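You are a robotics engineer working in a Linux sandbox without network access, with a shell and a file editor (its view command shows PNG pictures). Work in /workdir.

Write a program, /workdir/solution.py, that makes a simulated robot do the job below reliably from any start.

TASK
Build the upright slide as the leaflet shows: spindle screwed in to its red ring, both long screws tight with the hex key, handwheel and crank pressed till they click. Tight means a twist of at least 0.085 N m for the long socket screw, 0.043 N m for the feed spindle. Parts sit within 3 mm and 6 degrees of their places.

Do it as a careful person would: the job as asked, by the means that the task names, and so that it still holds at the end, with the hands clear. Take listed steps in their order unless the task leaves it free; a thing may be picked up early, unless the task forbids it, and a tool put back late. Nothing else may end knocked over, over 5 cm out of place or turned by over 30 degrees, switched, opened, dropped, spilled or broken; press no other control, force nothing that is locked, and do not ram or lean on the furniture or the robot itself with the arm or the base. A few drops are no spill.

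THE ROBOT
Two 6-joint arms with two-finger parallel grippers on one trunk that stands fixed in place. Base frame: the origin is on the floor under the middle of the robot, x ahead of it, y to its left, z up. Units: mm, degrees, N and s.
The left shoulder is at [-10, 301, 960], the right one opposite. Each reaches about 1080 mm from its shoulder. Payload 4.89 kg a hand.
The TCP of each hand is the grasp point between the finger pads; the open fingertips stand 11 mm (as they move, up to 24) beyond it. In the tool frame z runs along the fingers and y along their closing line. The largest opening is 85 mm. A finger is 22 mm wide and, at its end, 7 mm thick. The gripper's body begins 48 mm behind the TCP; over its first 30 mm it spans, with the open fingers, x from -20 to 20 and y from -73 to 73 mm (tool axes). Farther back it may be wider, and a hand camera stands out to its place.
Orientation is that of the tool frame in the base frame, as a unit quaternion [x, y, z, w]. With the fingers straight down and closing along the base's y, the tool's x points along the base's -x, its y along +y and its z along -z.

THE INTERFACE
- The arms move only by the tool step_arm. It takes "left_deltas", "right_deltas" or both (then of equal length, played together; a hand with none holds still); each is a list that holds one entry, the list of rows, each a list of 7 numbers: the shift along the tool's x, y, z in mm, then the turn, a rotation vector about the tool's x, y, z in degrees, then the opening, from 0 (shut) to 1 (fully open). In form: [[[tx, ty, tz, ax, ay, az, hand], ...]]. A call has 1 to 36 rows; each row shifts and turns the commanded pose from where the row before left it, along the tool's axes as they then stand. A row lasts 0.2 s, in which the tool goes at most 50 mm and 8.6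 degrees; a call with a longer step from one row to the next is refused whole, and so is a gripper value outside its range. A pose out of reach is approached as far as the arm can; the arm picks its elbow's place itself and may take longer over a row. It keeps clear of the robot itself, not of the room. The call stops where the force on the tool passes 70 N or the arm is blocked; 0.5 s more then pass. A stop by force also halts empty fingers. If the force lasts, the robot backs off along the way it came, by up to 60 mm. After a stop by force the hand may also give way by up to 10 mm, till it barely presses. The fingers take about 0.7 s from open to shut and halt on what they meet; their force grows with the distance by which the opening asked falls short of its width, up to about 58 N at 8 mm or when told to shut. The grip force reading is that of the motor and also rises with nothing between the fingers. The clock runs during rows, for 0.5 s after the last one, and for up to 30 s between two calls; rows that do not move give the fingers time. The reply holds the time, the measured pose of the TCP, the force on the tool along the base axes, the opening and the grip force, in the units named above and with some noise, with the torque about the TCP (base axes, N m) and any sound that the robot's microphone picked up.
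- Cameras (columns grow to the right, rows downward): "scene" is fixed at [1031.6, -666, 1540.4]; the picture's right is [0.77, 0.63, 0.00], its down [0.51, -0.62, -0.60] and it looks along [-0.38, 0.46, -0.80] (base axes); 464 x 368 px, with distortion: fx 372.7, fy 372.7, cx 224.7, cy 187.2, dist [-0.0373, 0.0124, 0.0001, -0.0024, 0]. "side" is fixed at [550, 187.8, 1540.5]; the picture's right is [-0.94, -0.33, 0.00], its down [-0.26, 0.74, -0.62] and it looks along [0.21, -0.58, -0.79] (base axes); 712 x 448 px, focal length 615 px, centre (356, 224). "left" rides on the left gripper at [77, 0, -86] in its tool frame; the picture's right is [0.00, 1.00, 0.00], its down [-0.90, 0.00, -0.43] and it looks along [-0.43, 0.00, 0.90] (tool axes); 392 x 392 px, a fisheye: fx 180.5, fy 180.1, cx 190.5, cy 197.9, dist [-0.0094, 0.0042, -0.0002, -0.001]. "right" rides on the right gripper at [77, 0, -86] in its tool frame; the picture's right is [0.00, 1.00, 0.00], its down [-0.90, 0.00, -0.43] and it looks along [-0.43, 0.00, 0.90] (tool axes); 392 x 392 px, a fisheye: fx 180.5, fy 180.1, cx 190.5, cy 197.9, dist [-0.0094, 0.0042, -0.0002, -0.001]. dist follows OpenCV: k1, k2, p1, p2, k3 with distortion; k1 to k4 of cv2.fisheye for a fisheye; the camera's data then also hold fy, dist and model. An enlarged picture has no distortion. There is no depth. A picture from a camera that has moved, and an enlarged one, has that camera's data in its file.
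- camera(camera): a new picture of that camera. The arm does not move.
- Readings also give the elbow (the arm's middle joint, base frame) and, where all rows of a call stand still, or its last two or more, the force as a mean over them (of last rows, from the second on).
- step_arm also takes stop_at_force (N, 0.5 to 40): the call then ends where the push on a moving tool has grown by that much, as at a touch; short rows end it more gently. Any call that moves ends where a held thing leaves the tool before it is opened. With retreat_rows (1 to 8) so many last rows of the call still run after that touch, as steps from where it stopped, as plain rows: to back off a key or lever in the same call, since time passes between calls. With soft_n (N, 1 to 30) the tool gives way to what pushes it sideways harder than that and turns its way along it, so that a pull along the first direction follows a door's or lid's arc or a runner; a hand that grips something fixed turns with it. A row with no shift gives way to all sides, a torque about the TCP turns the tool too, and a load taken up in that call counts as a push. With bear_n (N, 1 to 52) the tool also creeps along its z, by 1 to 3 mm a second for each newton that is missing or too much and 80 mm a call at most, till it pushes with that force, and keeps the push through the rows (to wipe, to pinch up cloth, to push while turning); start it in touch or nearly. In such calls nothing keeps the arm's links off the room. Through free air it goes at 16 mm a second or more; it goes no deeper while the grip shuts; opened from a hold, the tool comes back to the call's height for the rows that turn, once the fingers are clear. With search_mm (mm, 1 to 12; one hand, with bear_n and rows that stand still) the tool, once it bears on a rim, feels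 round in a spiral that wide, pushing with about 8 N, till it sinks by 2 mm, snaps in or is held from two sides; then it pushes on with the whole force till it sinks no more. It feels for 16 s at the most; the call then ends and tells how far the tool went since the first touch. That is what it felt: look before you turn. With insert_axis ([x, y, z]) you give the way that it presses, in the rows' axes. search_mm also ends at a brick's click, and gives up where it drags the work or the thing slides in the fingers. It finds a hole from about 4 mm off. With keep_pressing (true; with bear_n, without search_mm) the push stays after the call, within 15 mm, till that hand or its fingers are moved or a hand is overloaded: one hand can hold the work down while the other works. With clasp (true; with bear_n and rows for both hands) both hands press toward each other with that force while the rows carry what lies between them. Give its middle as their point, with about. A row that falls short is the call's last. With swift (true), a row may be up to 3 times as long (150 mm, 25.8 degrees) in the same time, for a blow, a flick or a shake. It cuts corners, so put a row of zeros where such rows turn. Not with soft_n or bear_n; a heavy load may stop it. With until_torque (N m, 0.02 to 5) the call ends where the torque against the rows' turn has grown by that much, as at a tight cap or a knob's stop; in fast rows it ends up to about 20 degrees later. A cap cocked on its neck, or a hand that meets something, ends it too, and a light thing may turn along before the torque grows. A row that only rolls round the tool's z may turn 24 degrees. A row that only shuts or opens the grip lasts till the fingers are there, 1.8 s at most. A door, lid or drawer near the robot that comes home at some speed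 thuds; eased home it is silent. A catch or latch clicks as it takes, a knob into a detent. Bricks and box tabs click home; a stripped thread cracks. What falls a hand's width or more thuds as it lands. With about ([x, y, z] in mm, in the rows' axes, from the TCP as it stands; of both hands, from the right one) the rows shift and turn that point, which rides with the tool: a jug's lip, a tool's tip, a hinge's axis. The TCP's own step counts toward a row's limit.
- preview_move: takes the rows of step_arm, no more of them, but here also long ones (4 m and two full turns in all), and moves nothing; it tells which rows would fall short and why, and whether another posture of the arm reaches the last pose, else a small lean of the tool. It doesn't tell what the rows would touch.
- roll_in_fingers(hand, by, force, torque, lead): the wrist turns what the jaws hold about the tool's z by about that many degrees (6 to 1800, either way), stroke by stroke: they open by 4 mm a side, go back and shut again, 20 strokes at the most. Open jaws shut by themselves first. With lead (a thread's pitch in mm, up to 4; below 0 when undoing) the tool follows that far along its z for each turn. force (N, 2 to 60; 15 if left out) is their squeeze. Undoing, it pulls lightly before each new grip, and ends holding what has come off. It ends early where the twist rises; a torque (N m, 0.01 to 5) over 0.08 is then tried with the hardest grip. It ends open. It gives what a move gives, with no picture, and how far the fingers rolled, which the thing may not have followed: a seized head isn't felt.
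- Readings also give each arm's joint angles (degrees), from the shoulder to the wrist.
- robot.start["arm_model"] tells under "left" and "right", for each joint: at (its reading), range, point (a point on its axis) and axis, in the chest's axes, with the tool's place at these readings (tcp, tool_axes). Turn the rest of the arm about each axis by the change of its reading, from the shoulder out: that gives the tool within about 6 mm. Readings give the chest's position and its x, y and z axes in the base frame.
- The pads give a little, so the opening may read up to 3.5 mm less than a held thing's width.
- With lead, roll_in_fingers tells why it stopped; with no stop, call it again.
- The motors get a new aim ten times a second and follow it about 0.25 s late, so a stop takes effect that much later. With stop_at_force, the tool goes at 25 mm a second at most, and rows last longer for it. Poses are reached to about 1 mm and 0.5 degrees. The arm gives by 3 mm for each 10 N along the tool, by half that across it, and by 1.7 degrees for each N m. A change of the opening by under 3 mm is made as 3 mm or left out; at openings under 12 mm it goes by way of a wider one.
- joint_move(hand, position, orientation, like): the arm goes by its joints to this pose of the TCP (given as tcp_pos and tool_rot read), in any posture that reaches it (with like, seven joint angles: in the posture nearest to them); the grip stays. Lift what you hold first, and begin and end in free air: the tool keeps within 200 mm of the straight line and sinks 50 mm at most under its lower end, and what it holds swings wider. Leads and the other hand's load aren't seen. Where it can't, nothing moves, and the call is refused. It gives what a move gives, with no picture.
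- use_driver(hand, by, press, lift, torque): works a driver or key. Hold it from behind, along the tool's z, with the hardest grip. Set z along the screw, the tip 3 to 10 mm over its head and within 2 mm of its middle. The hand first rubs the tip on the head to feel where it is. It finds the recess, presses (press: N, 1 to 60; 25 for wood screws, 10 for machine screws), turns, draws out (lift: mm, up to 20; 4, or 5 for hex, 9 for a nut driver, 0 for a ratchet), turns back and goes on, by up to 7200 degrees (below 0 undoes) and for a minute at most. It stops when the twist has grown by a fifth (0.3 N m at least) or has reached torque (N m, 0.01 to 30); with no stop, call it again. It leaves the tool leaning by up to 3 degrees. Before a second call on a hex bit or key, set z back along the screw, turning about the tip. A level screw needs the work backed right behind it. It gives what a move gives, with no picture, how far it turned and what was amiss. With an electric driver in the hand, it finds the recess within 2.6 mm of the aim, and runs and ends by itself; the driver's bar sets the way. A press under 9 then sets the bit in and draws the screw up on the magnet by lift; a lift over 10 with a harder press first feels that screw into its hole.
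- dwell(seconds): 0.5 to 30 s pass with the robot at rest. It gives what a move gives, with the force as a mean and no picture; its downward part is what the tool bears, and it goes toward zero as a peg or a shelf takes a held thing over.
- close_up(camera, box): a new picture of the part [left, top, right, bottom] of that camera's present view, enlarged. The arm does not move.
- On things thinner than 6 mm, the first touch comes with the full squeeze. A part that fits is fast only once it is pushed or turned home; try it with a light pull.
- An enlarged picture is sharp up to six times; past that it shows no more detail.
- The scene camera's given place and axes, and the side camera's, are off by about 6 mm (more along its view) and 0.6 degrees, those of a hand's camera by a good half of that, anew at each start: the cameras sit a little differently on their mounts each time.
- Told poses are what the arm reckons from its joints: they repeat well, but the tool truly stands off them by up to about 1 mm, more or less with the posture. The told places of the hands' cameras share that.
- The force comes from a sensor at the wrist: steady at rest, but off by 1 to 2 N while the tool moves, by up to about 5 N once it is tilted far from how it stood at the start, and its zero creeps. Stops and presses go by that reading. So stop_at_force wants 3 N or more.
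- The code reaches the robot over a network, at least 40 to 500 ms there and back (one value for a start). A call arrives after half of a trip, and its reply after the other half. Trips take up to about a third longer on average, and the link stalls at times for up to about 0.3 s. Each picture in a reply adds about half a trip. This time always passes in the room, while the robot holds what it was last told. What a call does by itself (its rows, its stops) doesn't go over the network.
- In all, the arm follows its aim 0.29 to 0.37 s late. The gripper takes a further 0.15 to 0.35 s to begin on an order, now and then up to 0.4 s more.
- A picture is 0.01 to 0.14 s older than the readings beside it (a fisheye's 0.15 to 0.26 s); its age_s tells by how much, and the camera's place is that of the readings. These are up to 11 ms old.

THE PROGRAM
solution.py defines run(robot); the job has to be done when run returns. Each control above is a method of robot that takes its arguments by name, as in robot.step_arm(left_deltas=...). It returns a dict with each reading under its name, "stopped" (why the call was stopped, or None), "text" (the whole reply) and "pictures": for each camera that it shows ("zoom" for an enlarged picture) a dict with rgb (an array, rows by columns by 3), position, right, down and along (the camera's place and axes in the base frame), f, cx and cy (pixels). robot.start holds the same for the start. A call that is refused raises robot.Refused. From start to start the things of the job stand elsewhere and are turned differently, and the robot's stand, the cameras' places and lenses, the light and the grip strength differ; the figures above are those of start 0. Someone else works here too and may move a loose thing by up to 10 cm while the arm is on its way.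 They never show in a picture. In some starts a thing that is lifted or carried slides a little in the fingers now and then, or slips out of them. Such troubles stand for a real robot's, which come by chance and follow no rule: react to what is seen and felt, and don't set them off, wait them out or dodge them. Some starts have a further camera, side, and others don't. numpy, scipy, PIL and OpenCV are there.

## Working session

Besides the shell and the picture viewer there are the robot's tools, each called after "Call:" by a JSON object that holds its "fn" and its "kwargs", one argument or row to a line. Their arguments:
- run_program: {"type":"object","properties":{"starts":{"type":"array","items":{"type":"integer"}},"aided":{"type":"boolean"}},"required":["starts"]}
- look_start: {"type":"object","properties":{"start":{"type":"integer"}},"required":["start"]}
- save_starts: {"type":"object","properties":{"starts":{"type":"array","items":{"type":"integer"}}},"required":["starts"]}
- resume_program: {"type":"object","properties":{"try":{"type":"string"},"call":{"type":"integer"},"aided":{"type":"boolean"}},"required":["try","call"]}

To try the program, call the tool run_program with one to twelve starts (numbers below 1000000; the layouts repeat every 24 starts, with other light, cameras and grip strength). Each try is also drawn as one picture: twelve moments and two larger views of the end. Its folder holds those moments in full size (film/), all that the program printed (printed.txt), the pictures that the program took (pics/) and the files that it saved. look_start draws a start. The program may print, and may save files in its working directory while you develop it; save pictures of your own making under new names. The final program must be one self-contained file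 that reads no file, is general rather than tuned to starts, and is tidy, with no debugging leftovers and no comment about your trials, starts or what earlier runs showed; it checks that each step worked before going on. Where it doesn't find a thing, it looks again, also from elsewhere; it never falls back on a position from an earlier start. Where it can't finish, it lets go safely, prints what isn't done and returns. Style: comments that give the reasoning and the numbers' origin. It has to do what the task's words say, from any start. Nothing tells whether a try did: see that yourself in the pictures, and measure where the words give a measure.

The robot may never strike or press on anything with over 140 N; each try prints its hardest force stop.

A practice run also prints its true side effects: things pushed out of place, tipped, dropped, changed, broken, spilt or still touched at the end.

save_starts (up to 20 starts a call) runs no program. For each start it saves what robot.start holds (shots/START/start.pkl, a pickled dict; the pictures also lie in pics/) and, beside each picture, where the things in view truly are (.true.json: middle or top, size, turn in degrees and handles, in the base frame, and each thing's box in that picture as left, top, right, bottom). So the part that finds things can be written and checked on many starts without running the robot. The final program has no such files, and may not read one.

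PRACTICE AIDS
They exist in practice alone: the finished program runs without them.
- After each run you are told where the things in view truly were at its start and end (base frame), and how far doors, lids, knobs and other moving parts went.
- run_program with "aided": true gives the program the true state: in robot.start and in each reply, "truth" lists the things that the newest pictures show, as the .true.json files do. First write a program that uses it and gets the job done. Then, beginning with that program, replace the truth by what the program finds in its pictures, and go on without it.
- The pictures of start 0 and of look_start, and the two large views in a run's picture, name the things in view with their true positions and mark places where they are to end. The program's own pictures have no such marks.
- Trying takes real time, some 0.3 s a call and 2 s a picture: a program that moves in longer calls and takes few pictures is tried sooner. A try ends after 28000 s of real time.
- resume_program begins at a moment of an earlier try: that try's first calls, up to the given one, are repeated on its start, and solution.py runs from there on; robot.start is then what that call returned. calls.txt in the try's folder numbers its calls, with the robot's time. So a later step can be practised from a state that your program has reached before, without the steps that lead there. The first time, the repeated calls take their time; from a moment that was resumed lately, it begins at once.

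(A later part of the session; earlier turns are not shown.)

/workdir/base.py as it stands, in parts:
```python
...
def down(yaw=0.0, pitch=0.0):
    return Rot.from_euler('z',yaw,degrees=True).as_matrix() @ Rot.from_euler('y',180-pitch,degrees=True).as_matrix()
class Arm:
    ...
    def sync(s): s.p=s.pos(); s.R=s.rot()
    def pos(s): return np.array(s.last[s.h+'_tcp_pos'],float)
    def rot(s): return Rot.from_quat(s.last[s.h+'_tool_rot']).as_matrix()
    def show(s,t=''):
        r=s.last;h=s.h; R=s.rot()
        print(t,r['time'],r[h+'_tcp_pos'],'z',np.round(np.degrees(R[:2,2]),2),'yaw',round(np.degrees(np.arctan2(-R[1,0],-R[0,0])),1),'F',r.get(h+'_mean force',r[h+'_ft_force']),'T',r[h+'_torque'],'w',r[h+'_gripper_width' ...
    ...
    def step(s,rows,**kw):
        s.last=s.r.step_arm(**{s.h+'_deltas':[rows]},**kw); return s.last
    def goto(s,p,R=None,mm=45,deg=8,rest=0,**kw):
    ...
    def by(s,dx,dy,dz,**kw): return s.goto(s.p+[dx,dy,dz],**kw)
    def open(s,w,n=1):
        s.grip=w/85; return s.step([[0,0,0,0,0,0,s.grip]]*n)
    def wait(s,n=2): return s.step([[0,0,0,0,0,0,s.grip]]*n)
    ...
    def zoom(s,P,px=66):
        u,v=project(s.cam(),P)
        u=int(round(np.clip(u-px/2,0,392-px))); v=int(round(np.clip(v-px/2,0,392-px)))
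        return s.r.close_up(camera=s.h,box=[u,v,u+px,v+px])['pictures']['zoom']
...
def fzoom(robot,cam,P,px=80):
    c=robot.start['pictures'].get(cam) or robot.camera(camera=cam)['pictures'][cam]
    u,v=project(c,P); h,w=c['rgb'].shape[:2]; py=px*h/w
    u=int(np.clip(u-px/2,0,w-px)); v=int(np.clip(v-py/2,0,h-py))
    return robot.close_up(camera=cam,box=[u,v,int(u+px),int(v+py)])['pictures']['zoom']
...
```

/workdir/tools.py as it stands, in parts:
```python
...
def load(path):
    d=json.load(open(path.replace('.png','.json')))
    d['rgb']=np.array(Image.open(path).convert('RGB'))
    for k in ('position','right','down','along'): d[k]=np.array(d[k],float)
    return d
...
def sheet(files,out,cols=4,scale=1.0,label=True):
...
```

View /workdir/tmp/a.png

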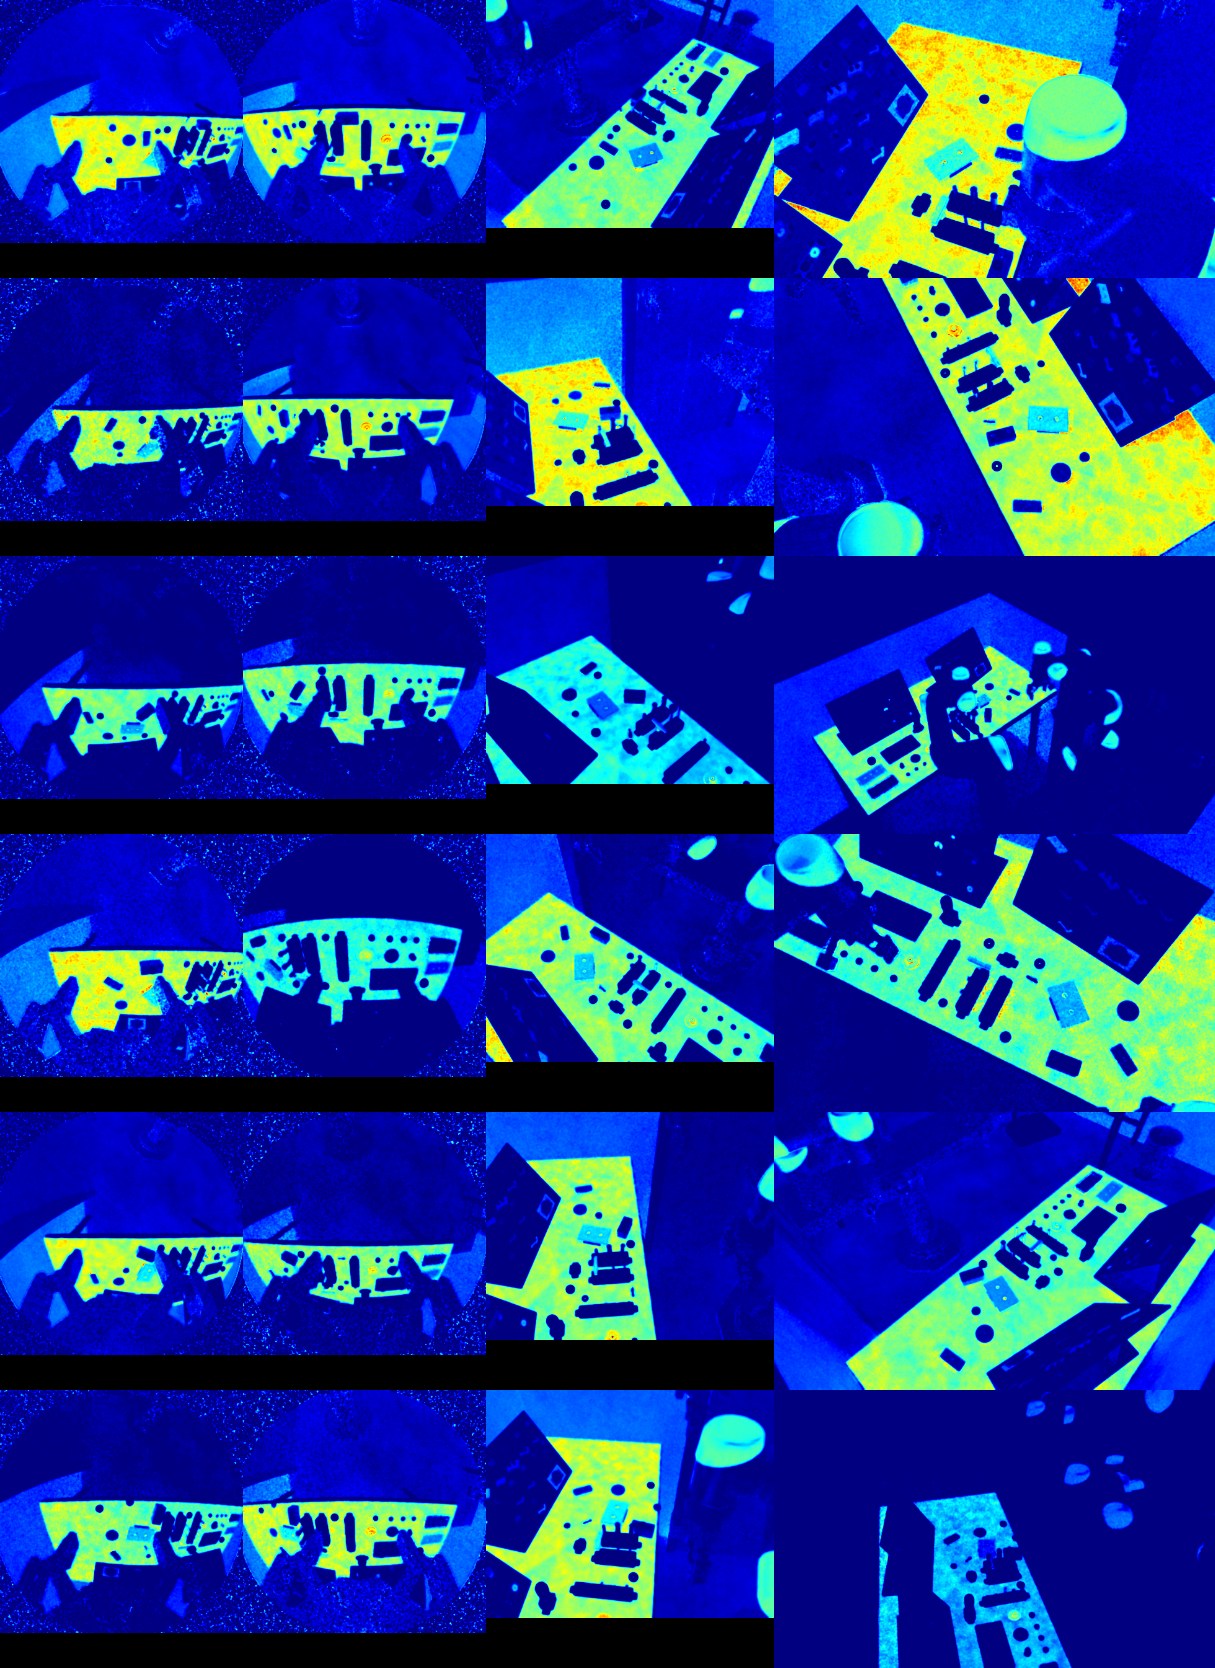

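```bash
cd /workdir && ls && cat base.py && cat mk.sh && cat tools.py
```

```text
an1.py
an2.py
base.py
mk.sh
pics
runs
shots
solution.py
start0
t1.py
tmp
tools.py
import numpy as np, cv2, pickle
from scipy.spatial.transform import Rotation as Rot
def down(yaw=0.0, pitch=0.0):
    return Rot.from_euler('z',yaw,degrees=True).as_matrix() @ Rot.from_euler('y',180-pitch,degrees=True).as_matrix()
class Arm:
    def __init__(s, robot, hand):
        s.r=robot; s.h=hand; s.last=robot.start; s.grip=1.0; s.sync()
    def sync(s): s.p=s.pos(); s.R=s.rot()
    def pos(s): return np.array(s.last[s.h+'_tcp_pos'],float)
    def rot(s): return Rot.from_quat(s.last[s.h+'_tool_rot']).as_matrix()
    def show(s,t=''):
        r=s.last;h=s.h; R=s.rot()
        print(t,r['time'],r[h+'_tcp_pos'],'z',np.round(np.degrees(R[:2,2]),2),'yaw',round(np.degrees(np.arctan2(-R[1,0],-R[0,0])),1),'F',r.get(h+'_mean force',r[h+'_ft_force']),'T',r[h+'_torque'],'w',r[h+'_gripper_width'],r[h+'_grasp_force'],(r['stopped'] or '')[:150],*[l for l in r['text'].split('\n') if not l.startswith(('left','right','time','chest','stopped'))])
    def rows(s,p0,R0,p1,R1,mm=45,deg=8):
        rv=Rot.from_matrix(R0.T@R1).as_rotvec()
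        n=int(max(1,np.ceil(np.linalg.norm(p1-p0)/mm),np.ceil(np.degrees(np.linalg.norm(rv))/deg)))
        out=[];R=R0
        for i in range(n):
            out.append([*map(float,R.T@(p1-p0)/n),*map(float,np.degrees(rv/n)),float(s.grip)])
            R=R@Rot.from_rotvec(rv/n).as_matrix()
        return out
    def step(s,rows,**kw):
        s.last=s.r.step_arm(**{s.h+'_deltas':[rows]},**kw); return s.last
    def goto(s,p,R=None,mm=45,deg=8,rest=0,**kw):
        R=s.R if R is None else R; p=np.array(p,float); p0=s.p
        rows=s.rows(s.p,s.R,p,R,mm,deg)+[[0,0,0,0,0,0,s.grip]]*rest
        for i in range(0,len(rows),36):
            s.step(rows[i:i+36],**kw)
            if s.last['stopped']:
                d=(p-p0)/max(1e-9,np.linalg.norm(p-p0)); s.p=p0+d*((s.pos()-p0)@d)
                if np.linalg.norm(s.p-s.pos())>2 or np.abs(s.rot()-s.R).max()>0.02: s.sync()
                return s.last
        s.p,s.R=p,R
        return s.last
    def by(s,dx,dy,dz,**kw): return s.goto(s.p+[dx,dy,dz],**kw)
    def open(s,w,n=1):
        s.grip=w/85; return s.step([[0,0,0,0,0,0,s.grip]]*n)
    def wait(s,n=2): return s.step([[0,0,0,0,0,0,s.grip]]*n)
    def cam(s):
        R=s.rot(); z=np.array([-0.4285,0,0.9035]); x=np.array([0,1.,0]); y=np.cross(z,x)
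        return dict(position=s.pos()+R@CAM,right=R@x,down=R@y,along=R@z,f=180.5,fy=180.1,cx=190.5,cy=197.9,model='fisheye',dist=[-0.0094,0.0042,-0.0002,-0.001])
    def zoom(s,P,px=66):
        u,v=project(s.cam(),P)
        u=int(round(np.clip(u-px/2,0,392-px))); v=int(round(np.clip(v-px/2,0,392-px)))
        return s.r.close_up(camera=s.h,box=[u,v,u+px,v+px])['pictures']['zoom']
def project(c,P):
    P=np.asarray(P,float)-c['position']
    x,y,z=P@c['right'],P@c['down'],P@c['along']
    m=c.get('model')
    if m=='fisheye':
        r=np.hypot(x,y)+1e-9; t=np.arctan2(r,z); k=c['dist']
        td=t*(1+k[0]*t**2+k[1]*t**4+k[2]*t**6+k[3]*t**8)
        a,b=td*x/r,td*y/r
    else:
        z=np.where(z>1e-6,z,1e-6)
        a,b=x/z,y/z
        if m=='radial':
            k1,k2,p1,p2,k3=c['dist']; r2=a*a+b*b; s=1+k1*r2+k2*r2**2+k3*r2**3
            a,b=a*s+2*p1*a*b+p2*(r2+2*a*a), b*s+p1*(r2+2*b*b)+2*p2*a*b
    return np.stack([c['f']*a+c['cx'],c.get('fy',c['f'])*b+c['cy']],-1)
def fzoom(robot,cam,P,px=80):
    c=robot.start['pictures'].get(cam) or robot.camera(camera=cam)['pictures'][cam]
    u,v=project(c,P); h,w=c['rgb'].shape[:2]; py=px*h/w
    u=int(np.clip(u-px/2,0,w-px)); v=int(np.clip(v-py/2,0,h-py))
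    return robot.close_up(camera=cam,box=[u,v,int(u+px),int(v+py)])['pictures']['zoom']
CAM=np.array([77,0,-86.]); CAMZ=np.array([-0.43,0,0.903])
def aim(a,target,dist,yaw=0,pitch=-25.4,px=65):
    R=down(yaw,pitch)
    a.goto(np.array(target,float)-R@(CAM+dist*CAMZ),R,rest=1)
    return a.zoom(target,px)
#!/bin/bash
cat "$@" > /workdir/solution.py
import numpy as np, cv2, json, glob, pickle
from PIL import Image
def load(path):
    d=json.load(open(path.replace('.png','.json')))
    d['rgb']=np.array(Image.open(path).convert('RGB'))
    for k in ('position','right','down','along'): d[k]=np.array(d[k],float)
    return d
def project(c,P):
    P=np.asarray(P,float)-c['position']
    x,y,z=P@c['right'],P@c['down'],P@c['along']
    m=c.get('model')
    if m=='fisheye':
        r=np.hypot(x,y)+1e-9; t=np.arctan2(r,z); k=c['dist']
        td=t*(1+k[0]*t**2+k[1]*t**4+k[2]*t**6+k[3]*t**8)
        a,b=td*x/r,td*y/r
    else:
        z=np.where(z>1e-6,z,1e-6)
        a,b=x/z,y/z
        if m=='radial':
            k1,k2,p1,p2,k3=c['dist']; r2=a*a+b*b; s=1+k1*r2+k2*r2**2+k3*r2**3
            a,b=a*s+2*p1*a*b+p2*(r2+2*a*a), b*s+p1*(r2+2*b*b)+2*p2*a*b
    return np.stack([c['f']*a+c['cx'],c.get('fy',c['f'])*b+c['cy']],-1)
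def sample(c,P):
    uv=project(c,P).astype(np.float32)
    h,w=c['rgb'].shape[:2]
    ok=(uv[...,0]>0)&(uv[...,0]<w-1)&(uv[...,1]>0)&(uv[...,1]<h-1)
    return cv2.remap(c['rgb'],uv[...,0],uv[...,1],cv2.INTER_CUBIC),ok
def sheet(files,out,cols=4,scale=1.0,label=True):
    from PIL import ImageDraw
    ims=[Image.open(f).convert('RGB') if isinstance(f,str) else Image.fromarray(f) for f in files]
    ims=[i.resize((int(i.width*scale),int(i.height*scale)),Image.LANCZOS) for i in ims]
    w=max(i.width for i in ims);h=max(i.height for i in ims)
    W=Image.new('RGB',(w*min(cols,len(ims)),h*((len(ims)+cols-1)//cols)))
    for k,i in enumerate(ims):
        if label and isinstance(files[k],str): ImageDraw.Draw(i).text((3,3),files[k].split('/')[-1],fill='yellow')
        W.paste(i,((k%cols)*w,(k//cols)*h))
    W.save(out)
from scipy.spatial.transform import Rotation as Rot
from scipy.optimize import least_squares
from scipy import ndimage as ndi
def plane(c,ctr,half,s=8,ex=(1,0,0),ey=(0,1,0)):
    hx,hy=(half,half) if np.isscalar(half) else half
    X,Y=np.meshgrid(np.arange(-hx*s,hx*s+1)/s,np.arange(-hy*s,hy*s+1)/s)
    P=np.array(ctr,float)+X[...,None]*np.array(ex,float)+Y[...,None]*np.array(ey,float)
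    return sample(c,P)[0]
def grid(im,s,step=5):
    im=im.copy(); h,w=im.shape[:2]; cy,cx=h//2,w//2
    for k in range(-100,101):
        x=int(round(cx+k*step*s)); y=int(round(cy+k*step*s))
        L=14 if k%2==0 else 7
        if 0<=x<w:
            im[:L,x]=(255,255,0); im[-L:,x]=(255,255,0)
            if k%2==0: cv2.putText(im,str(k*step),(x+2,24),0,0.35,(255,255,0))
        if 0<=y<h:
            im[y,:L]=(255,255,0); im[y,-L:]=(255,255,0)
            if k%2==0: cv2.putText(im,str(k*step),(16,y+4),0,0.35,(255,255,0))
    return im
def corr(c,x=(0.6,-1.2,-6.3,-0.06,-0.11,0.02)):
    c=dict(c); Rc=np.stack([c['right'],c['down'],c['along']],1)
    c['position']=c['position']+Rc@x[:3]; Rc=Rc@Rot.from_rotvec(x[3:],degrees=True).as_matrix()
    c['right'],c['down'],c['along']=Rc.T; return c
def hstack(ims):
    h=max(i.shape[0] for i in ims); return np.hstack([np.pad(i,((0,h-i.shape[0]),(0,0),(0,0))) for i in ims])
def vstack(ims):
    w=max(i.shape[1] for i in ims); return np.vstack([np.pad(i,((0,0),(0,w-i.shape[1]),(0,0))) for i in ims])
def gam(im,g=0.6): return (255*(im/255.)**g).astype(np.uint8)
def save(im,f='tmp/a.png'): Image.fromarray(im).save(f)
def truth(s):
    seen={}
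    for f in sorted(glob.glob(f'shots/{s}/pics/*.true.json')):
        for t in json.load(open(f))['things']:
            if 'yaw' in t: seen[(t['name'],tuple(t['centre']))]=t
    return [seen[k] for k in sorted(seen)]
def rackframe(s):
    T=truth(s); c=[np.array(t['centre']) for t in T if t['name']=='guide column']
    ex=(c[1]-c[0]); ex/=np.linalg.norm(ex); ang=np.round(np.degrees(np.arctan2(ex[1],ex[0]))/45)*45
    ex=np.array([np.cos(np.radians(ang)),np.sin(np.radians(ang)),0]); ey=np.array([-ex[1],ex[0],0]); o=c[0].copy(); o[2]=740
    return o,ex,ey
```

```bash
cd /workdir && cat t1.py && ls shots/0 shots/0/pics && python3 -c "
import json
d=json.load(open('shots/0/pics/000_scene.true.json'))
for t in (d if isinstance(d,list) else d.get('things',d)): print(t)
"
```

```text
def run(robot):
    a=Arm(robot,'right'); b=Arm(robot,'left')
    Rb=down(-45,65); C=np.array([520,130,1030.]); b.goto(C-Rb@CAM,Rb,rest=2); b.show('left')
    V=C+420*(Rb@CAMZ); print(V)
    for w,yaw in ((85,-45),(85,45),(35,-45),(12,-45)):
        a.grip=w/85; a.goto(V-[0,0,90],down(yaw),rest=3); a.show('g'); b.zoom(V,130)
    b.goto([450,450,1100],down(0))
    a.grip=1
    def nadir(T,h,px,yaw=0):
        R=down(yaw); a.goto([a.p[0],a.p[1],max(a.p[2],930)]); p=np.array(T,float)+[0,0,h]-R@CAM
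        a.goto([p[0],p[1],max(p[2],930)],R); a.goto(p,rest=2); a.zoom(T,px)
    nadir([836,-300,762],200,130); a.zoom([836,-300,762],66)
    nadir([836,-531,748],140,66)
    nadir([710,-440,756],150,80)
    nadir([652,-508,752],140,66)
    nadir([703,-364,756],150,100)
    nadir([671,-317,747],140,66)
    nadir([613,-183,746],160,66)
    nadir([633,-77,776],210,80,90)
    nadir([730,-190,844],150,66)
    nadir([775,-190,829],160,66)
    nadir([720,-122,868],140,66)
    nadir([776,-122,850],160,90)
    nadir([750,-150,780],260,150)
    aim(a,[633,-77,760],260,0,25,66)
    aim(a,[633,-77,760],260,-70,25,66)
    aim(a,[730,-150,790],330,60,30,110)
    a.goto([800,-100,1050],down(0),rest=2); robot.camera(camera='right'); a.zoom([950,0,740],200)
shots/0:
pics
start.pkl

shots/0/pics:
000_left.json
000_left.png
000_left.true.json
000_right.json
000_right.png
000_right.true.json
000_scene.json
000_scene.png
000_scene.true.json
000_side.json
000_side.png
000_side.true.json
{'name': 'slide foot', 'centre': [836.0, -300.0, 751.0], 'size': [116.0, 76.0, 22.0], 'yaw': 58.0, 'tilt': 0, 'foot_top_z': [740.0, 762.0], 'box': [229, 230, 286, 274]}
{'name': 'guide column', 'centre': [685.0, -190.0, 794.0], 'size': [14.0, 13.0, 100.0], 'yaw': -90.0, 'tilt': 0, 'foot_top_z': [744.0, 844.0], 'box': [233, 166, 239, 187]}
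{'name': 'red buffer ring', 'centre': [665.0, -272.0, 744.0], 'size': [24.0, 23.0, 8.0], 'yaw': 32.0, 'tilt': 0, 'foot_top_z': [740.0, 748.0], 'box': [206, 203, 215, 213]}
{'name': 'guide column', 'centre': [730.0, -190.0, 794.0], 'size': [14.0, 13.0, 100.0], 'yaw': -90.0, 'tilt': 0, 'foot_top_z': [744.0, 844.0], 'box': [247, 174, 255, 196]}
{'name': 'red buffer ring', 'centre': [836.0, -531.0, 744.0], 'size': [24.0, 23.0, 8.0], 'yaw': -68.0, 'tilt': 0, 'foot_top_z': [740.0, 748.0], 'box': [187, 324, 199, 336]}
{'name': 'slide table', 'centre': [633.0, -77.0, 761.0], 'size': [76.0, 34.0, 42.0], 'yaw': -90.0, 'tilt': 0, 'foot_top_z': [740.0, 782.0], 'box': [233, 140, 259, 169]}
{'name': 'thrust ring', 'centre': [671.0, -317.0, 743.0], 'size': [20.0, 19.0, 7.0], 'yaw': 68.0, 'tilt': 0, 'foot_top_z': [740.0, 747.0], 'box': [196, 216, 205, 225]}
{'name': 'head plate', 'centre': [703.0, -364.0, 748.0], 'size': [76.0, 32.0, 16.0], 'yaw': -175.0, 'tilt': 0, 'foot_top_z': [740.0, 756.0], 'box': [181, 226, 214, 253]}
{'name': 'graduated collar', 'centre': [652.0, -508.0, 746.0], 'size': [26.0, 25.0, 12.0], 'yaw': -6.0, 'tilt': 0, 'foot_top_z': [740.0, 752.0], 'box': [134, 264, 146, 277]}
{'name': 'long socket screw', 'centre': [684.0, -122.0, 806.0], 'size': [10.0, 10.0, 124.0], 'yaw': -90.0, 'tilt': 2, 'foot_top_z': [744.0, 868.0], 'box': [249, 144, 255, 169]}
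{'name': 'long socket screw', 'centre': [720.0, -122.0, 806.0], 'size': [10.0, 10.0, 124.0], 'yaw': -90.0, 'tilt': 2, 'foot_top_z': [744.0, 868.0], 'box': [261, 151, 267, 176]}
{'name': 'feed spindle', 'centre': [775.0, -190.0, 786.0], 'size': [18.0, 18.0, 85.0], 'yaw': -90.0, 'tilt': 0, 'foot_top_z': [744.0, 829.0], 'box': [261, 189, 268, 204]}
{'name': 'slide handwheel', 'centre': [710.0, -440.0, 748.0], 'size': [54.0, 54.0, 16.0], 'yaw': 87.0, 'tilt': 0, 'foot_top_z': [740.0, 756.0], 'box': [166, 251, 190, 274]}
{'name': 'crank handle', 'centre': [613.0, -183.0, 746.0], 'size': [13.0, 13.0, 36.0], 'yaw': 57.0, 'tilt': 90, 'foot_top_z': [740.0, 753.0], 'box': [214, 171, 220, 182]}
{'name': 'stepped shaft', 'centre': [680.0, -10.0, 774.0], 'size': [8.0, 8.0, 60.0], 'yaw': -90.0, 'tilt': 0, 'foot_top_z': [744.0, 804.0], 'box': [272, 137, 275, 150]}
{'name': 'short shaft', 'centre': [715.0, -10.0, 767.0], 'size': [8.0, 8.0, 46.0], 'yaw': -90.0, 'tilt': 0, 'foot_top_z': [744.0, 790.0], 'box': [281, 146, 285, 156]}
```

View /workdir/start0/pics/000_scene.png

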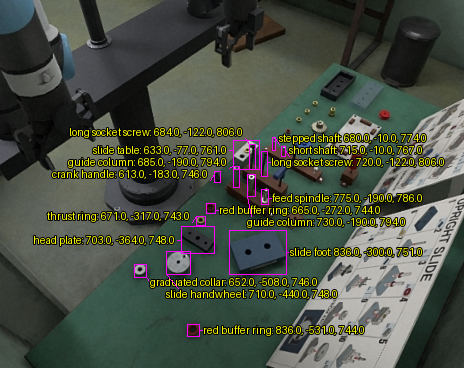

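View /workdir/start0/pics/000_side.png

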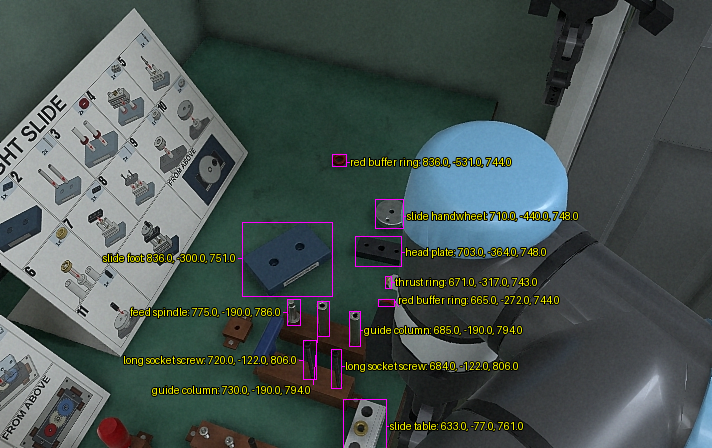

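```bash
cd /workdir && ls runs runs/010_start0 runs/010_start0/pics && cat runs/010_start0/printed.txt | cut -c1-250 | tail -50
```

```text
runs:
003_start0
004_start0
005_start0
006_start0
007_start0
008_start0
009_start0
010_start0

runs/010_start0:
calls.txt
film
film.png
pics
printed.txt
solution.py

runs/010_start0/pics:
000_left.json
000_left.png
000_right.json
000_right.png
000_scene.json
000_scene.png
000_side.json
000_side.png
004_zoom.json
004_zoom.png
006_zoom.json
006_zoom.png
009_zoom.json
009_zoom.png
011_zoom.json
011_zoom.png
018_zoom.json
018_zoom.png
019_zoom.json
019_zoom.png
024_zoom.json
024_zoom.png
028_zoom.json
028_zoom.png
033_zoom.json
033_zoom.png
038_zoom.json
038_zoom.png
043_zoom.json
043_zoom.png
047_zoom.json
047_zoom.png
052_zoom.json
052_zoom.png
057_zoom.json
057_zoom.png
062_zoom.json
062_zoom.png
067_zoom.json
067_zoom.png
071_zoom.json
071_zoom.png
076_zoom.json
076_zoom.png
078_zoom.json
078_zoom.png
081_zoom.json
081_zoom.png
083_zoom.json
083_zoom.png
086_right.json
086_right.png
087_zoom.json
087_zoom.png
left 3.1 [598.3, 51.1, 1063.3] z [ 36.81 -36.55] yaw -44.5 F [1.56, -1.07, 2.77] T [0.22, 0.32, -0.08] w 85.3 0.1 
[ 817.02101617 -167.02101617 1033.39698439]
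g 6.4 [817.1, -167.1, 942.8] z [-0.11  0.04] yaw -45.0 F [0.5, 0.41, -0.03] T [-0.07, -0.02, -0.01] w 85.3 0.0 
g 10.3 [817.1, -167.2, 943.2] z [ 0.41 -0.08] yaw 44.9 F [0.89, 0.13, -0.21] T [-0.05, 0.12, -0.01] w 85.3 0.0 
g 14.1 [816.9, -167.1, 942.8] z [ 0.02 -0.26] yaw -44.8 F [0.6, -0.22, 0.24] T [-0.01, 0.08, 0.02] w 35.1 0.0 
g 16.4 [816.9, -167.1, 942.8] z [ 0.02 -0.26] yaw -44.8 F [0.67, -0.29, 0.38] T [0.0, 0.07, 0.02] w 12.5 0.1 
```

```bash
cd /workdir && cat > t1.py <<'EOF'
def tr(robot,names,cam='side'):
    r=robot.camera(camera=cam)
    T=r.get('truth')
    if isinstance(T,dict): T=T.get('things',T)
    for t in T or []:
        if any(n in t['name'] for n in names): print('   ',t['name'],t.get('centre'),t.get('yaw'),t.get('tilt'),t.get('foot_top_z'))
F=np.array([836,-300,762.]); FY=58; U=np.array([np.cos(np.radians(FY)),np.sin(np.radians(FY)),0])
def pick(a,p,yaw,w,z0=950,pitch=0):
    a.grip=w/85
    a.goto([a.p[0],a.p[1],max(z0,a.p[2])]); a.goto([p[0],p[1],z0],down(yaw,pitch)); a.goto(np.array(p)+[0,0,25],rest=1); a.goto(p,mm=10,stop_at_force=8); a.show('at')
    a.open(0); a.wait(2); a.show('grip')
def run(robot):
    a=Arm(robot,'right'); b=Arm(robot,'left')
    b.goto([330,450,1100],down(20))
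    print(type(robot.start.get('truth')))
    for k,(c,sg) in enumerate((((685,-190),1),((730,-190),-1))):
        pick(a,[c[0],c[1],848],0,32)
        a.by(0,0,50,mm=15); a.by(0,0,60); a.show('lifted')
        H=F+sg*24*U
        a.goto([H[0],H[1],a.p[2]],down(FY)); a.goto([H[0],H[1],762+104+6],rest=2); a.show('above')
        fzoom(robot,'side',H,100)
        a.by(0,0,-25,mm=3,stop_at_force=8); a.show('ins'); a.wait(3); a.show('w')
        a.step([[0,0,0,0,0,0,a.grip]]*5,bear_n=15,search_mm=4); a.show('search'); print(a.last['text']); a.sync()
        fzoom(robot,'side',H,100)
        a.open(32); a.wait(2); a.by(0,0,100); a.show('up')
        tr(robot,['column','foot'])
EOF
./mk.sh base.py t1.py
```

```text
(no output)
```

Call:
{"fn": "run_program", "kwargs": {
  "starts": [0],
  "aided": true
}}

```text
start 0: the program ran to its end; ended at 88 s after 39 calls; force stops 0; side effects: none; picture: runs/011_start0/film.png
truly, at the start (base frame, mm): slide foot middle [836.0, -300.0, 751.0], turned 58.0 degrees; guide column middle [685.0, -190.0, 794.0], turned -90.0 degrees; red buffer ring middle [665.0, -272.0, 744.0], turned 32.0 degrees; guide column middle [730.0, -190.0, 794.0], turned -90.0 degrees; red buffer ring middle [836.0, -531.0, 744.0], turned -68.0 degrees; slide table middle [633.0, -77.0, 761.0], turned -90.0 degrees; thrust ring middle [671.0, -317.0, 743.0], turned 68.0 degrees; head plate middle [703.0, -364.0, 748.0], turned -175.0 degrees; graduated collar middle [652.0, -508.0, 746.0], turned -6.0 degrees; long socket screw middle [684.0, -122.0, 806.0], turned -90.0 degrees; long socket screw middle [720.0, -122.0, 806.0], turned -90.0 degrees; feed spindle middle [775.0, -190.0, 786.0], turned -90.0 degrees; slide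 handwheel middle [710.0, -440.0, 748.0], turned 87.0 degrees; crank handle middle [613.0, -183.0, 746.0], turned 57.0 degrees; stepped shaft middle [680.0, -10.0, 774.0], turned -90.0 degrees; short shaft middle [715.0, -10.0, 767.0], turned -90.0 degrees
truly, at the end (base frame, mm): slide foot middle [836.0, -300.0, 751.0], turned 58.0 degrees; guide column middle [849.0, -280.0, 802.0], turned -16.0 degrees; red buffer ring middle [665.0, -272.0, 744.0], turned 32.0 degrees; guide column middle [823.0, -321.0, 802.0], turned -16.0 degrees; red buffer ring middle [836.0, -531.0, 744.0], turned -68.0 degrees; slide table middle [633.0, -77.0, 761.0], turned -90.0 degrees; thrust ring middle [671.0, -317.0, 743.0], turned 68.0 degrees; head plate middle [703.0, -364.0, 748.0], turned -175.0 degrees; graduated collar middle [652.0, -508.0, 746.0], turned -6.0 degrees; long socket screw middle [684.0, -122.0, 806.0], turned -90.0 degrees; long socket screw middle [720.0, -122.0, 806.0], turned -90.0 degrees; feed spindle middle [775.0, -190.0, 786.0], turned -90.0 degrees; slide handwheel middle [710.0, -440.0, 748.0], turned 87.0 degrees; crank handle middle [613.0, -183.0, 746.0], turned 57.0 degrees; blue hex key middle [776.0, -122.0, 797.0], turned -90.0 degrees; leaflet middle [1089.0, -281.0, 873.0], turned -89.0 degrees
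 [849.2, -280.2, 950.7] z [-0.01  0.26] yaw 58.0 F [0.6, 0.1, -0.3] T [-0.04, 0.1, -0.01] w 32.5 0.0 
    slide foot [836.0, -300.0, 751.0] 58.0 0 [740.0, 762.0]
    guide column [849.0, -280.0, 802.0] -16.0 0 [752.0, 852.0]
    guide column [730.0, -190.0, 794.0] -90.0 0 [744.0, 844.0]
at 52.9 [729.1, -191.9, 843.2] z [ 0.   -0.34] yaw 0.5 F [1.1, -0.4, 1.0] T [0.05, 0.15, 0.01] w 32.5 0.1 
grip 55.5 [728.8, -191.4, 843.4] z [ 0.   -0.11] yaw 0.5 F [1.04, 2.15, 0.63] T [0.2, 0.14, 0.02] w 13.9 57.3 
lifted 58.1 [729.6, -191.0, 953.8] z [ 0.   -0.34] yaw 0.5 F [0.9, 0.3, -1.1] T [-0.05, 0.12, -0.01] w 13.9 57.8 
above 62.0 [823.9, -321.0, 867.5] z [ 0.07 -0.36] yaw 58.3 F [0.79, 0.11, -1.04] T [-0.04, 0.07, 0.03] w 13.9 57.7 
ins 64.5 [822.9, -320.9, 851.2] z [ 0.01 -0.26] yaw 58.3 F [0.6, 0.2, 1.6] T [0.04, 0.09, 0.0] w 13.9 58.0 stopped in row 9 (right hand): the force on the tool changed by as much as was asked; the commanded pose now lies on the row's line, as far along as t
w 65.8 [823.0, -320.9, 851.2] z [-0.09 -0.31] yaw 58.3 F [0.56, -0.01, 1.08] T [0.03, 0.07, 0.0] w 13.9 57.3 
search 83.2 [821.4, -320.6, 849.9] z [ 0.16 -0.3 ] yaw 57.2 F [-0.32, 0.73, 7.04] T [0.03, -0.03, 0.01] w 13.3 57.9  the right tool went since the first touch: [-2.0, 0.6, -1.2]
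time: 83.2
left_tcp_pos: [329.2, 449.3, 1100.7]
left_tool_rot: [-0.174, 0.985, 0.0, -0.001]
left_ft_force: [-0.3, -0.4, 0.0]
left_mean force: [-0.24, -0.26, 0.1]
left_torque: [0.06, -0.07, -0.02]
left_gripper_width: 85.3
left_grasp_force: 0.0
left_joint angles: [-35.8, -36.7, 0.0, 120.5, 83.8, 90.1, -15.8]
left_elbow: [-141.9, 266.0, 1301.1]
right_tcp_pos: [821.4, -320.6, 849.9]
right_tool_rot: [-0.479, 0.878, -0.003, 0.0]
right_ft_force: [1.8, -0.9, 8.2]
right_mean force: [-0.32, 0.73, 7.04]
right_torque: [0.03, -0.03, 0.01]
right_gripper_width: 13.3
right_grasp_force: 57.9
right_joint angles: [-2.5, 45.2, 0.0, 70.1, 115.4, 90.3, -59.8]
right_elbow: [362.0, -426.1, 1258.9]
right joints allow a turn about the tool's z of: [230.0, -110.0]
the right tool went since the first touch: [-2.0, 0.6, -1.2]
chest position: [-0.4, 0.2, 960.0]
chest axes: [[1.0, 0.0, 0.0002], [0.0, 1.0, -0.0001], [-0.0002, 0.0001, 1.0]]
up 87.4 [820.4, -320.1, 944.9] z [ 0.01 -0.26] yaw 57.8 F [0.3, 0.3, -1.0] T [-0.06, 0.03, -0.02] w 32.5 0.2 
    slide foot [836.0, -300.0, 751.0] 58.0 0 [740.0, 762.0]
    guide column [849.0, -280.0, 802.0] -16.0 0 [752.0, 852.0]
    guide column [823.0, -321.0, 802.0] -16.0 0 [752.0, 852.0]
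```

```bash
cd /workdir && grep -v "^left\|^right_\|^chest" runs/011_start0/printed.txt | cut -c1-200 | head -20; tail -5 runs/011_start0/calls.txt | cut -c1-200; ls runs/011_start0/pics; python3 -c "
from tools import *
fs=sorted(glob.glob('runs/011_start0/pics/*zoom.png')); sheet(fs,'tmp/a.png',2,0.7)"
```

```text
<class 'list'>
at 11.9 [685.3, -189.9, 848.5] z [-0.11  0.  ] yaw -0.0 F [-0.2, 0.2, 0.5] T [-0.06, -0.05, -0.01] w 31.9 0.0 
grip 14.5 [685.4, -189.9, 848.4] z [-0.11  0.  ] yaw -0.0 F [-0.18, 0.11, 0.62] T [-0.05, -0.06, -0.01] w 13.9 58.2 
lifted 17.2 [685.1, -190.0, 958.8] z [-0.11  0.  ] yaw -0.0 F [0.1, -0.5, -1.4] T [0.05, 0.0, 0.0] w 13.9 57.8 
above 21.0 [848.7, -279.4, 872.4] z [0.1  0.06] yaw 58.2 F [0.89, 0.5, -1.1] T [-0.07, 0.08, 0.02] w 13.9 57.8 
ins 23.6 [849.0, -279.5, 856.0] z [0.1  0.06] yaw 58.2 F [0.2, -0.2, 0.5] T [0.0, 0.05, 0.0] w 13.9 57.3 stopped in row 9 (right hand): the force on the tool changed by as much as was asked; the comma
w 24.9 [849.0, -279.5, 856.0] z [0.1  0.06] yaw 58.2 F [0.38, -0.21, 0.45] T [-0.01, 0.05, 0.0] w 13.9 57.6 
search 42.2 [848.8, -280.2, 854.9] z [0.14 0.47] yaw 57.5 F [-0.09, 0.39, 7.22] T [0.16, 0.14, -0.02] w 13.3 57.9  the right tool went since the first touch: [-0.2, -0.7, -1.3]
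time: 42.2
right joints allow a turn about the tool's z of: [230.0, -110.0]
the right tool went since the first touch: [-0.2, -0.7, -1.3]
up 46.5 [849.2, -280.2, 950.7] z [-0.01  0.26] yaw 58.0 F [0.6, 0.1, -0.3] T [-0.04, 0.1, -0.01] w 32.5 0.0 
    slide foot [836.0, -300.0, 751.0] 58.0 0 [740.0, 762.0]
    guide column [849.0, -280.0, 802.0] -16.0 0 [752.0, 852.0]
    guide column [730.0, -190.0, 794.0] -90.0 0 [744.0, 844.0]
at 52.9 [729.1, -191.9, 843.2] z [ 0.   -0.34] yaw 0.5 F [1.1, -0.4, 1.0] T [0.05, 0.15, 0.01] w 32.5 0.1 
grip 55.5 [728.8, -191.4, 843.4] z [ 0.   -0.11] yaw 0.5 F [1.04, 2.15, 0.63] T [0.2, 0.14, 0.02] w 13.9 57.3 
lifted 58.1 [729.6, -191.0, 953.8] z [ 0.   -0.34] yaw 0.5 F [0.9, 0.3, -1.1] T [-0.05, 0.12, -0.01] w 13.9 57.8 
above 62.0 [823.9, -321.0, 867.5] z [ 0.07 -0.36] yaw 58.3 F [0.79, 0.11, -1.04] T [-0.04, 0.07, 0.03] w 13.9 57.7 
ins 64.5 [822.9, -320.9, 851.2] z [ 0.01 -0.26] yaw 58.3 F [0.6, 0.2, 1.6] T [0.04, 0.09, 0.0] w 13.9 58.0 stopped in row 9 (right hand): the force on the tool changed by as much as was asked; the com
35 83.2 s close_up
36 85.0 s step_arm
37 86.1 s step_arm
38 87.4 s step_arm
39 87.5 s camera
000_left.json
000_left.png
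000_right.json
000_right.png
000_scene.json
000_scene.png
000_side.json
000_side.png
015_zoom.json
015_zoom.png
021_zoom.json
021_zoom.png
025_side.json
025_side.png
039_zoom.json
039_zoom.png
045_zoom.json
045_zoom.png
049_side.json
049_side.png
```

View /workdir/tmp/a.png

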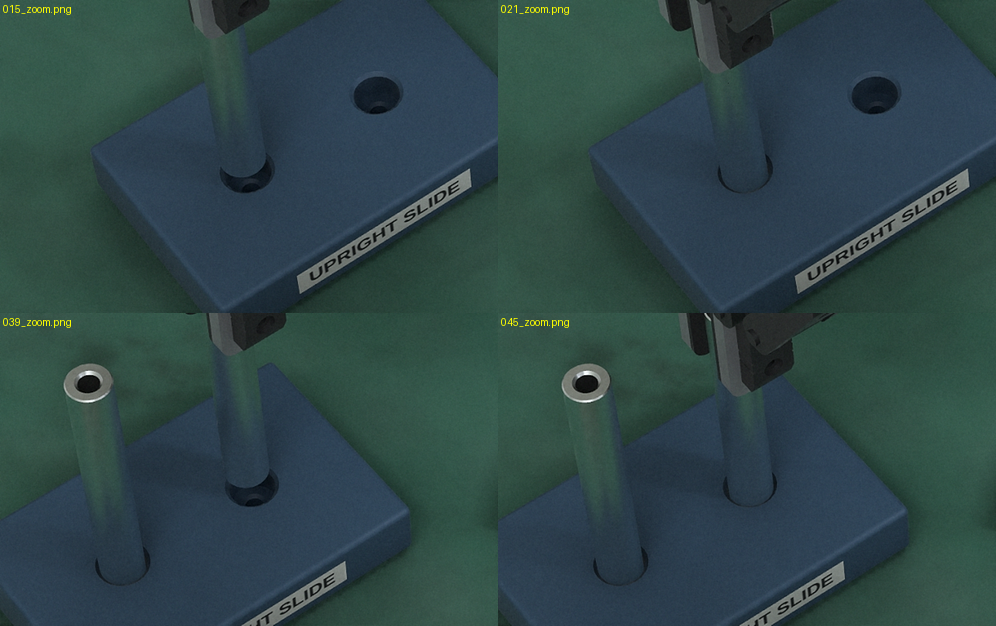

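```bash
cd /workdir && cat >> base.py <<'EOF'
def tr(robot,names,cam='side'):
    r=robot.camera(camera=cam)
    for t in r.get('truth') or []:
        if any(n in t['name'] for n in names): print('   ',t['name'],t.get('centre'),t.get('yaw'),t.get('tilt'),t.get('foot_top_z'))
F=np.array([836,-300,762.]); FY=58; U=np.array([np.cos(np.radians(FY)),np.sin(np.radians(FY)),0])
def fine(a,p,R=None,**kw):
    a.goto(p,R,rest=1,**kw); e=np.array(p)-a.pos(); eR=Rot.from_matrix(a.rot().T@a.R).as_rotvec()
    if np.linalg.norm(e)>0.6 or np.linalg.norm(eR)>0.01:
        RR=a.R; a.sync(); a.goto(p,RR,rest=1)
def pick(a,p,yaw,w,z0=950,pitch=0,sq=0):
    a.grip=w/85
    a.goto([a.p[0],a.p[1],max(z0,a.p[2])]); a.goto([p[0],p[1],z0],down(yaw,pitch)); fine(a,np.array(p)+[0,0,25]); a.goto(p,mm=10,stop_at_force=8); a.show('at')
    a.open(sq); a.wait(2); a.show('grip')
def start(robot):
    a=Arm(robot,'right'); a.grip=a.last.get('right_gripper_width',85)/85 if 'right_tcp_pos' in a.last else 1
    return a
EOF
cat > t1.py <<'EOF'
def run(robot):
    r=robot.dwell(seconds=0.5); robot.start.update({k:v for k,v in r.items() if k!='pictures'})
    a=Arm(robot,'right')
    for k,(c,sg) in enumerate((((665,-272),1),((836,-531),-1))):
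        pick(a,[c[0],c[1],763],0,42,z0=920)
        H=F+sg*24*U
        a.by(0,0,130); a.goto([H[0],H[1],a.p[2]],down(FY)); fine(a,[H[0],H[1],852+23+6]); a.show('above')
        a.goto([H[0],H[1],812],mm=5,stop_at_force=8); a.show('ins')
        fzoom(robot,'side',H+[0,0,30],130)
        a.open(40); a.wait(2); a.show('rel'); a.by(0,0,110); 
        tr(robot,['column','foot','buffer'])
    pick(a,[633,-77,783],-90,55,z0=920)
    a.by(0,0,160); 
    # table's slots face truth yaw-90 ; foot label faces yaw+90
    P=F+3*np.array([-U[1],U[0],0])
    a.goto([P[0],P[1],a.p[2]],down(-90)); a.goto(a.p,down(FY-180)); fine(a,[P[0],P[1],852+43+5]); a.show('above')
    fzoom(robot,'side',F+[0,0,90],130); tr(robot,['table'])
    a.goto([P[0],P[1],805],mm=5,stop_at_force=8); a.show('ins')
    fzoom(robot,'side',F+[0,0,50],130); tr(robot,['table'])
EOF
./mk.sh base.py t1.py
```

```text
(no output)
```

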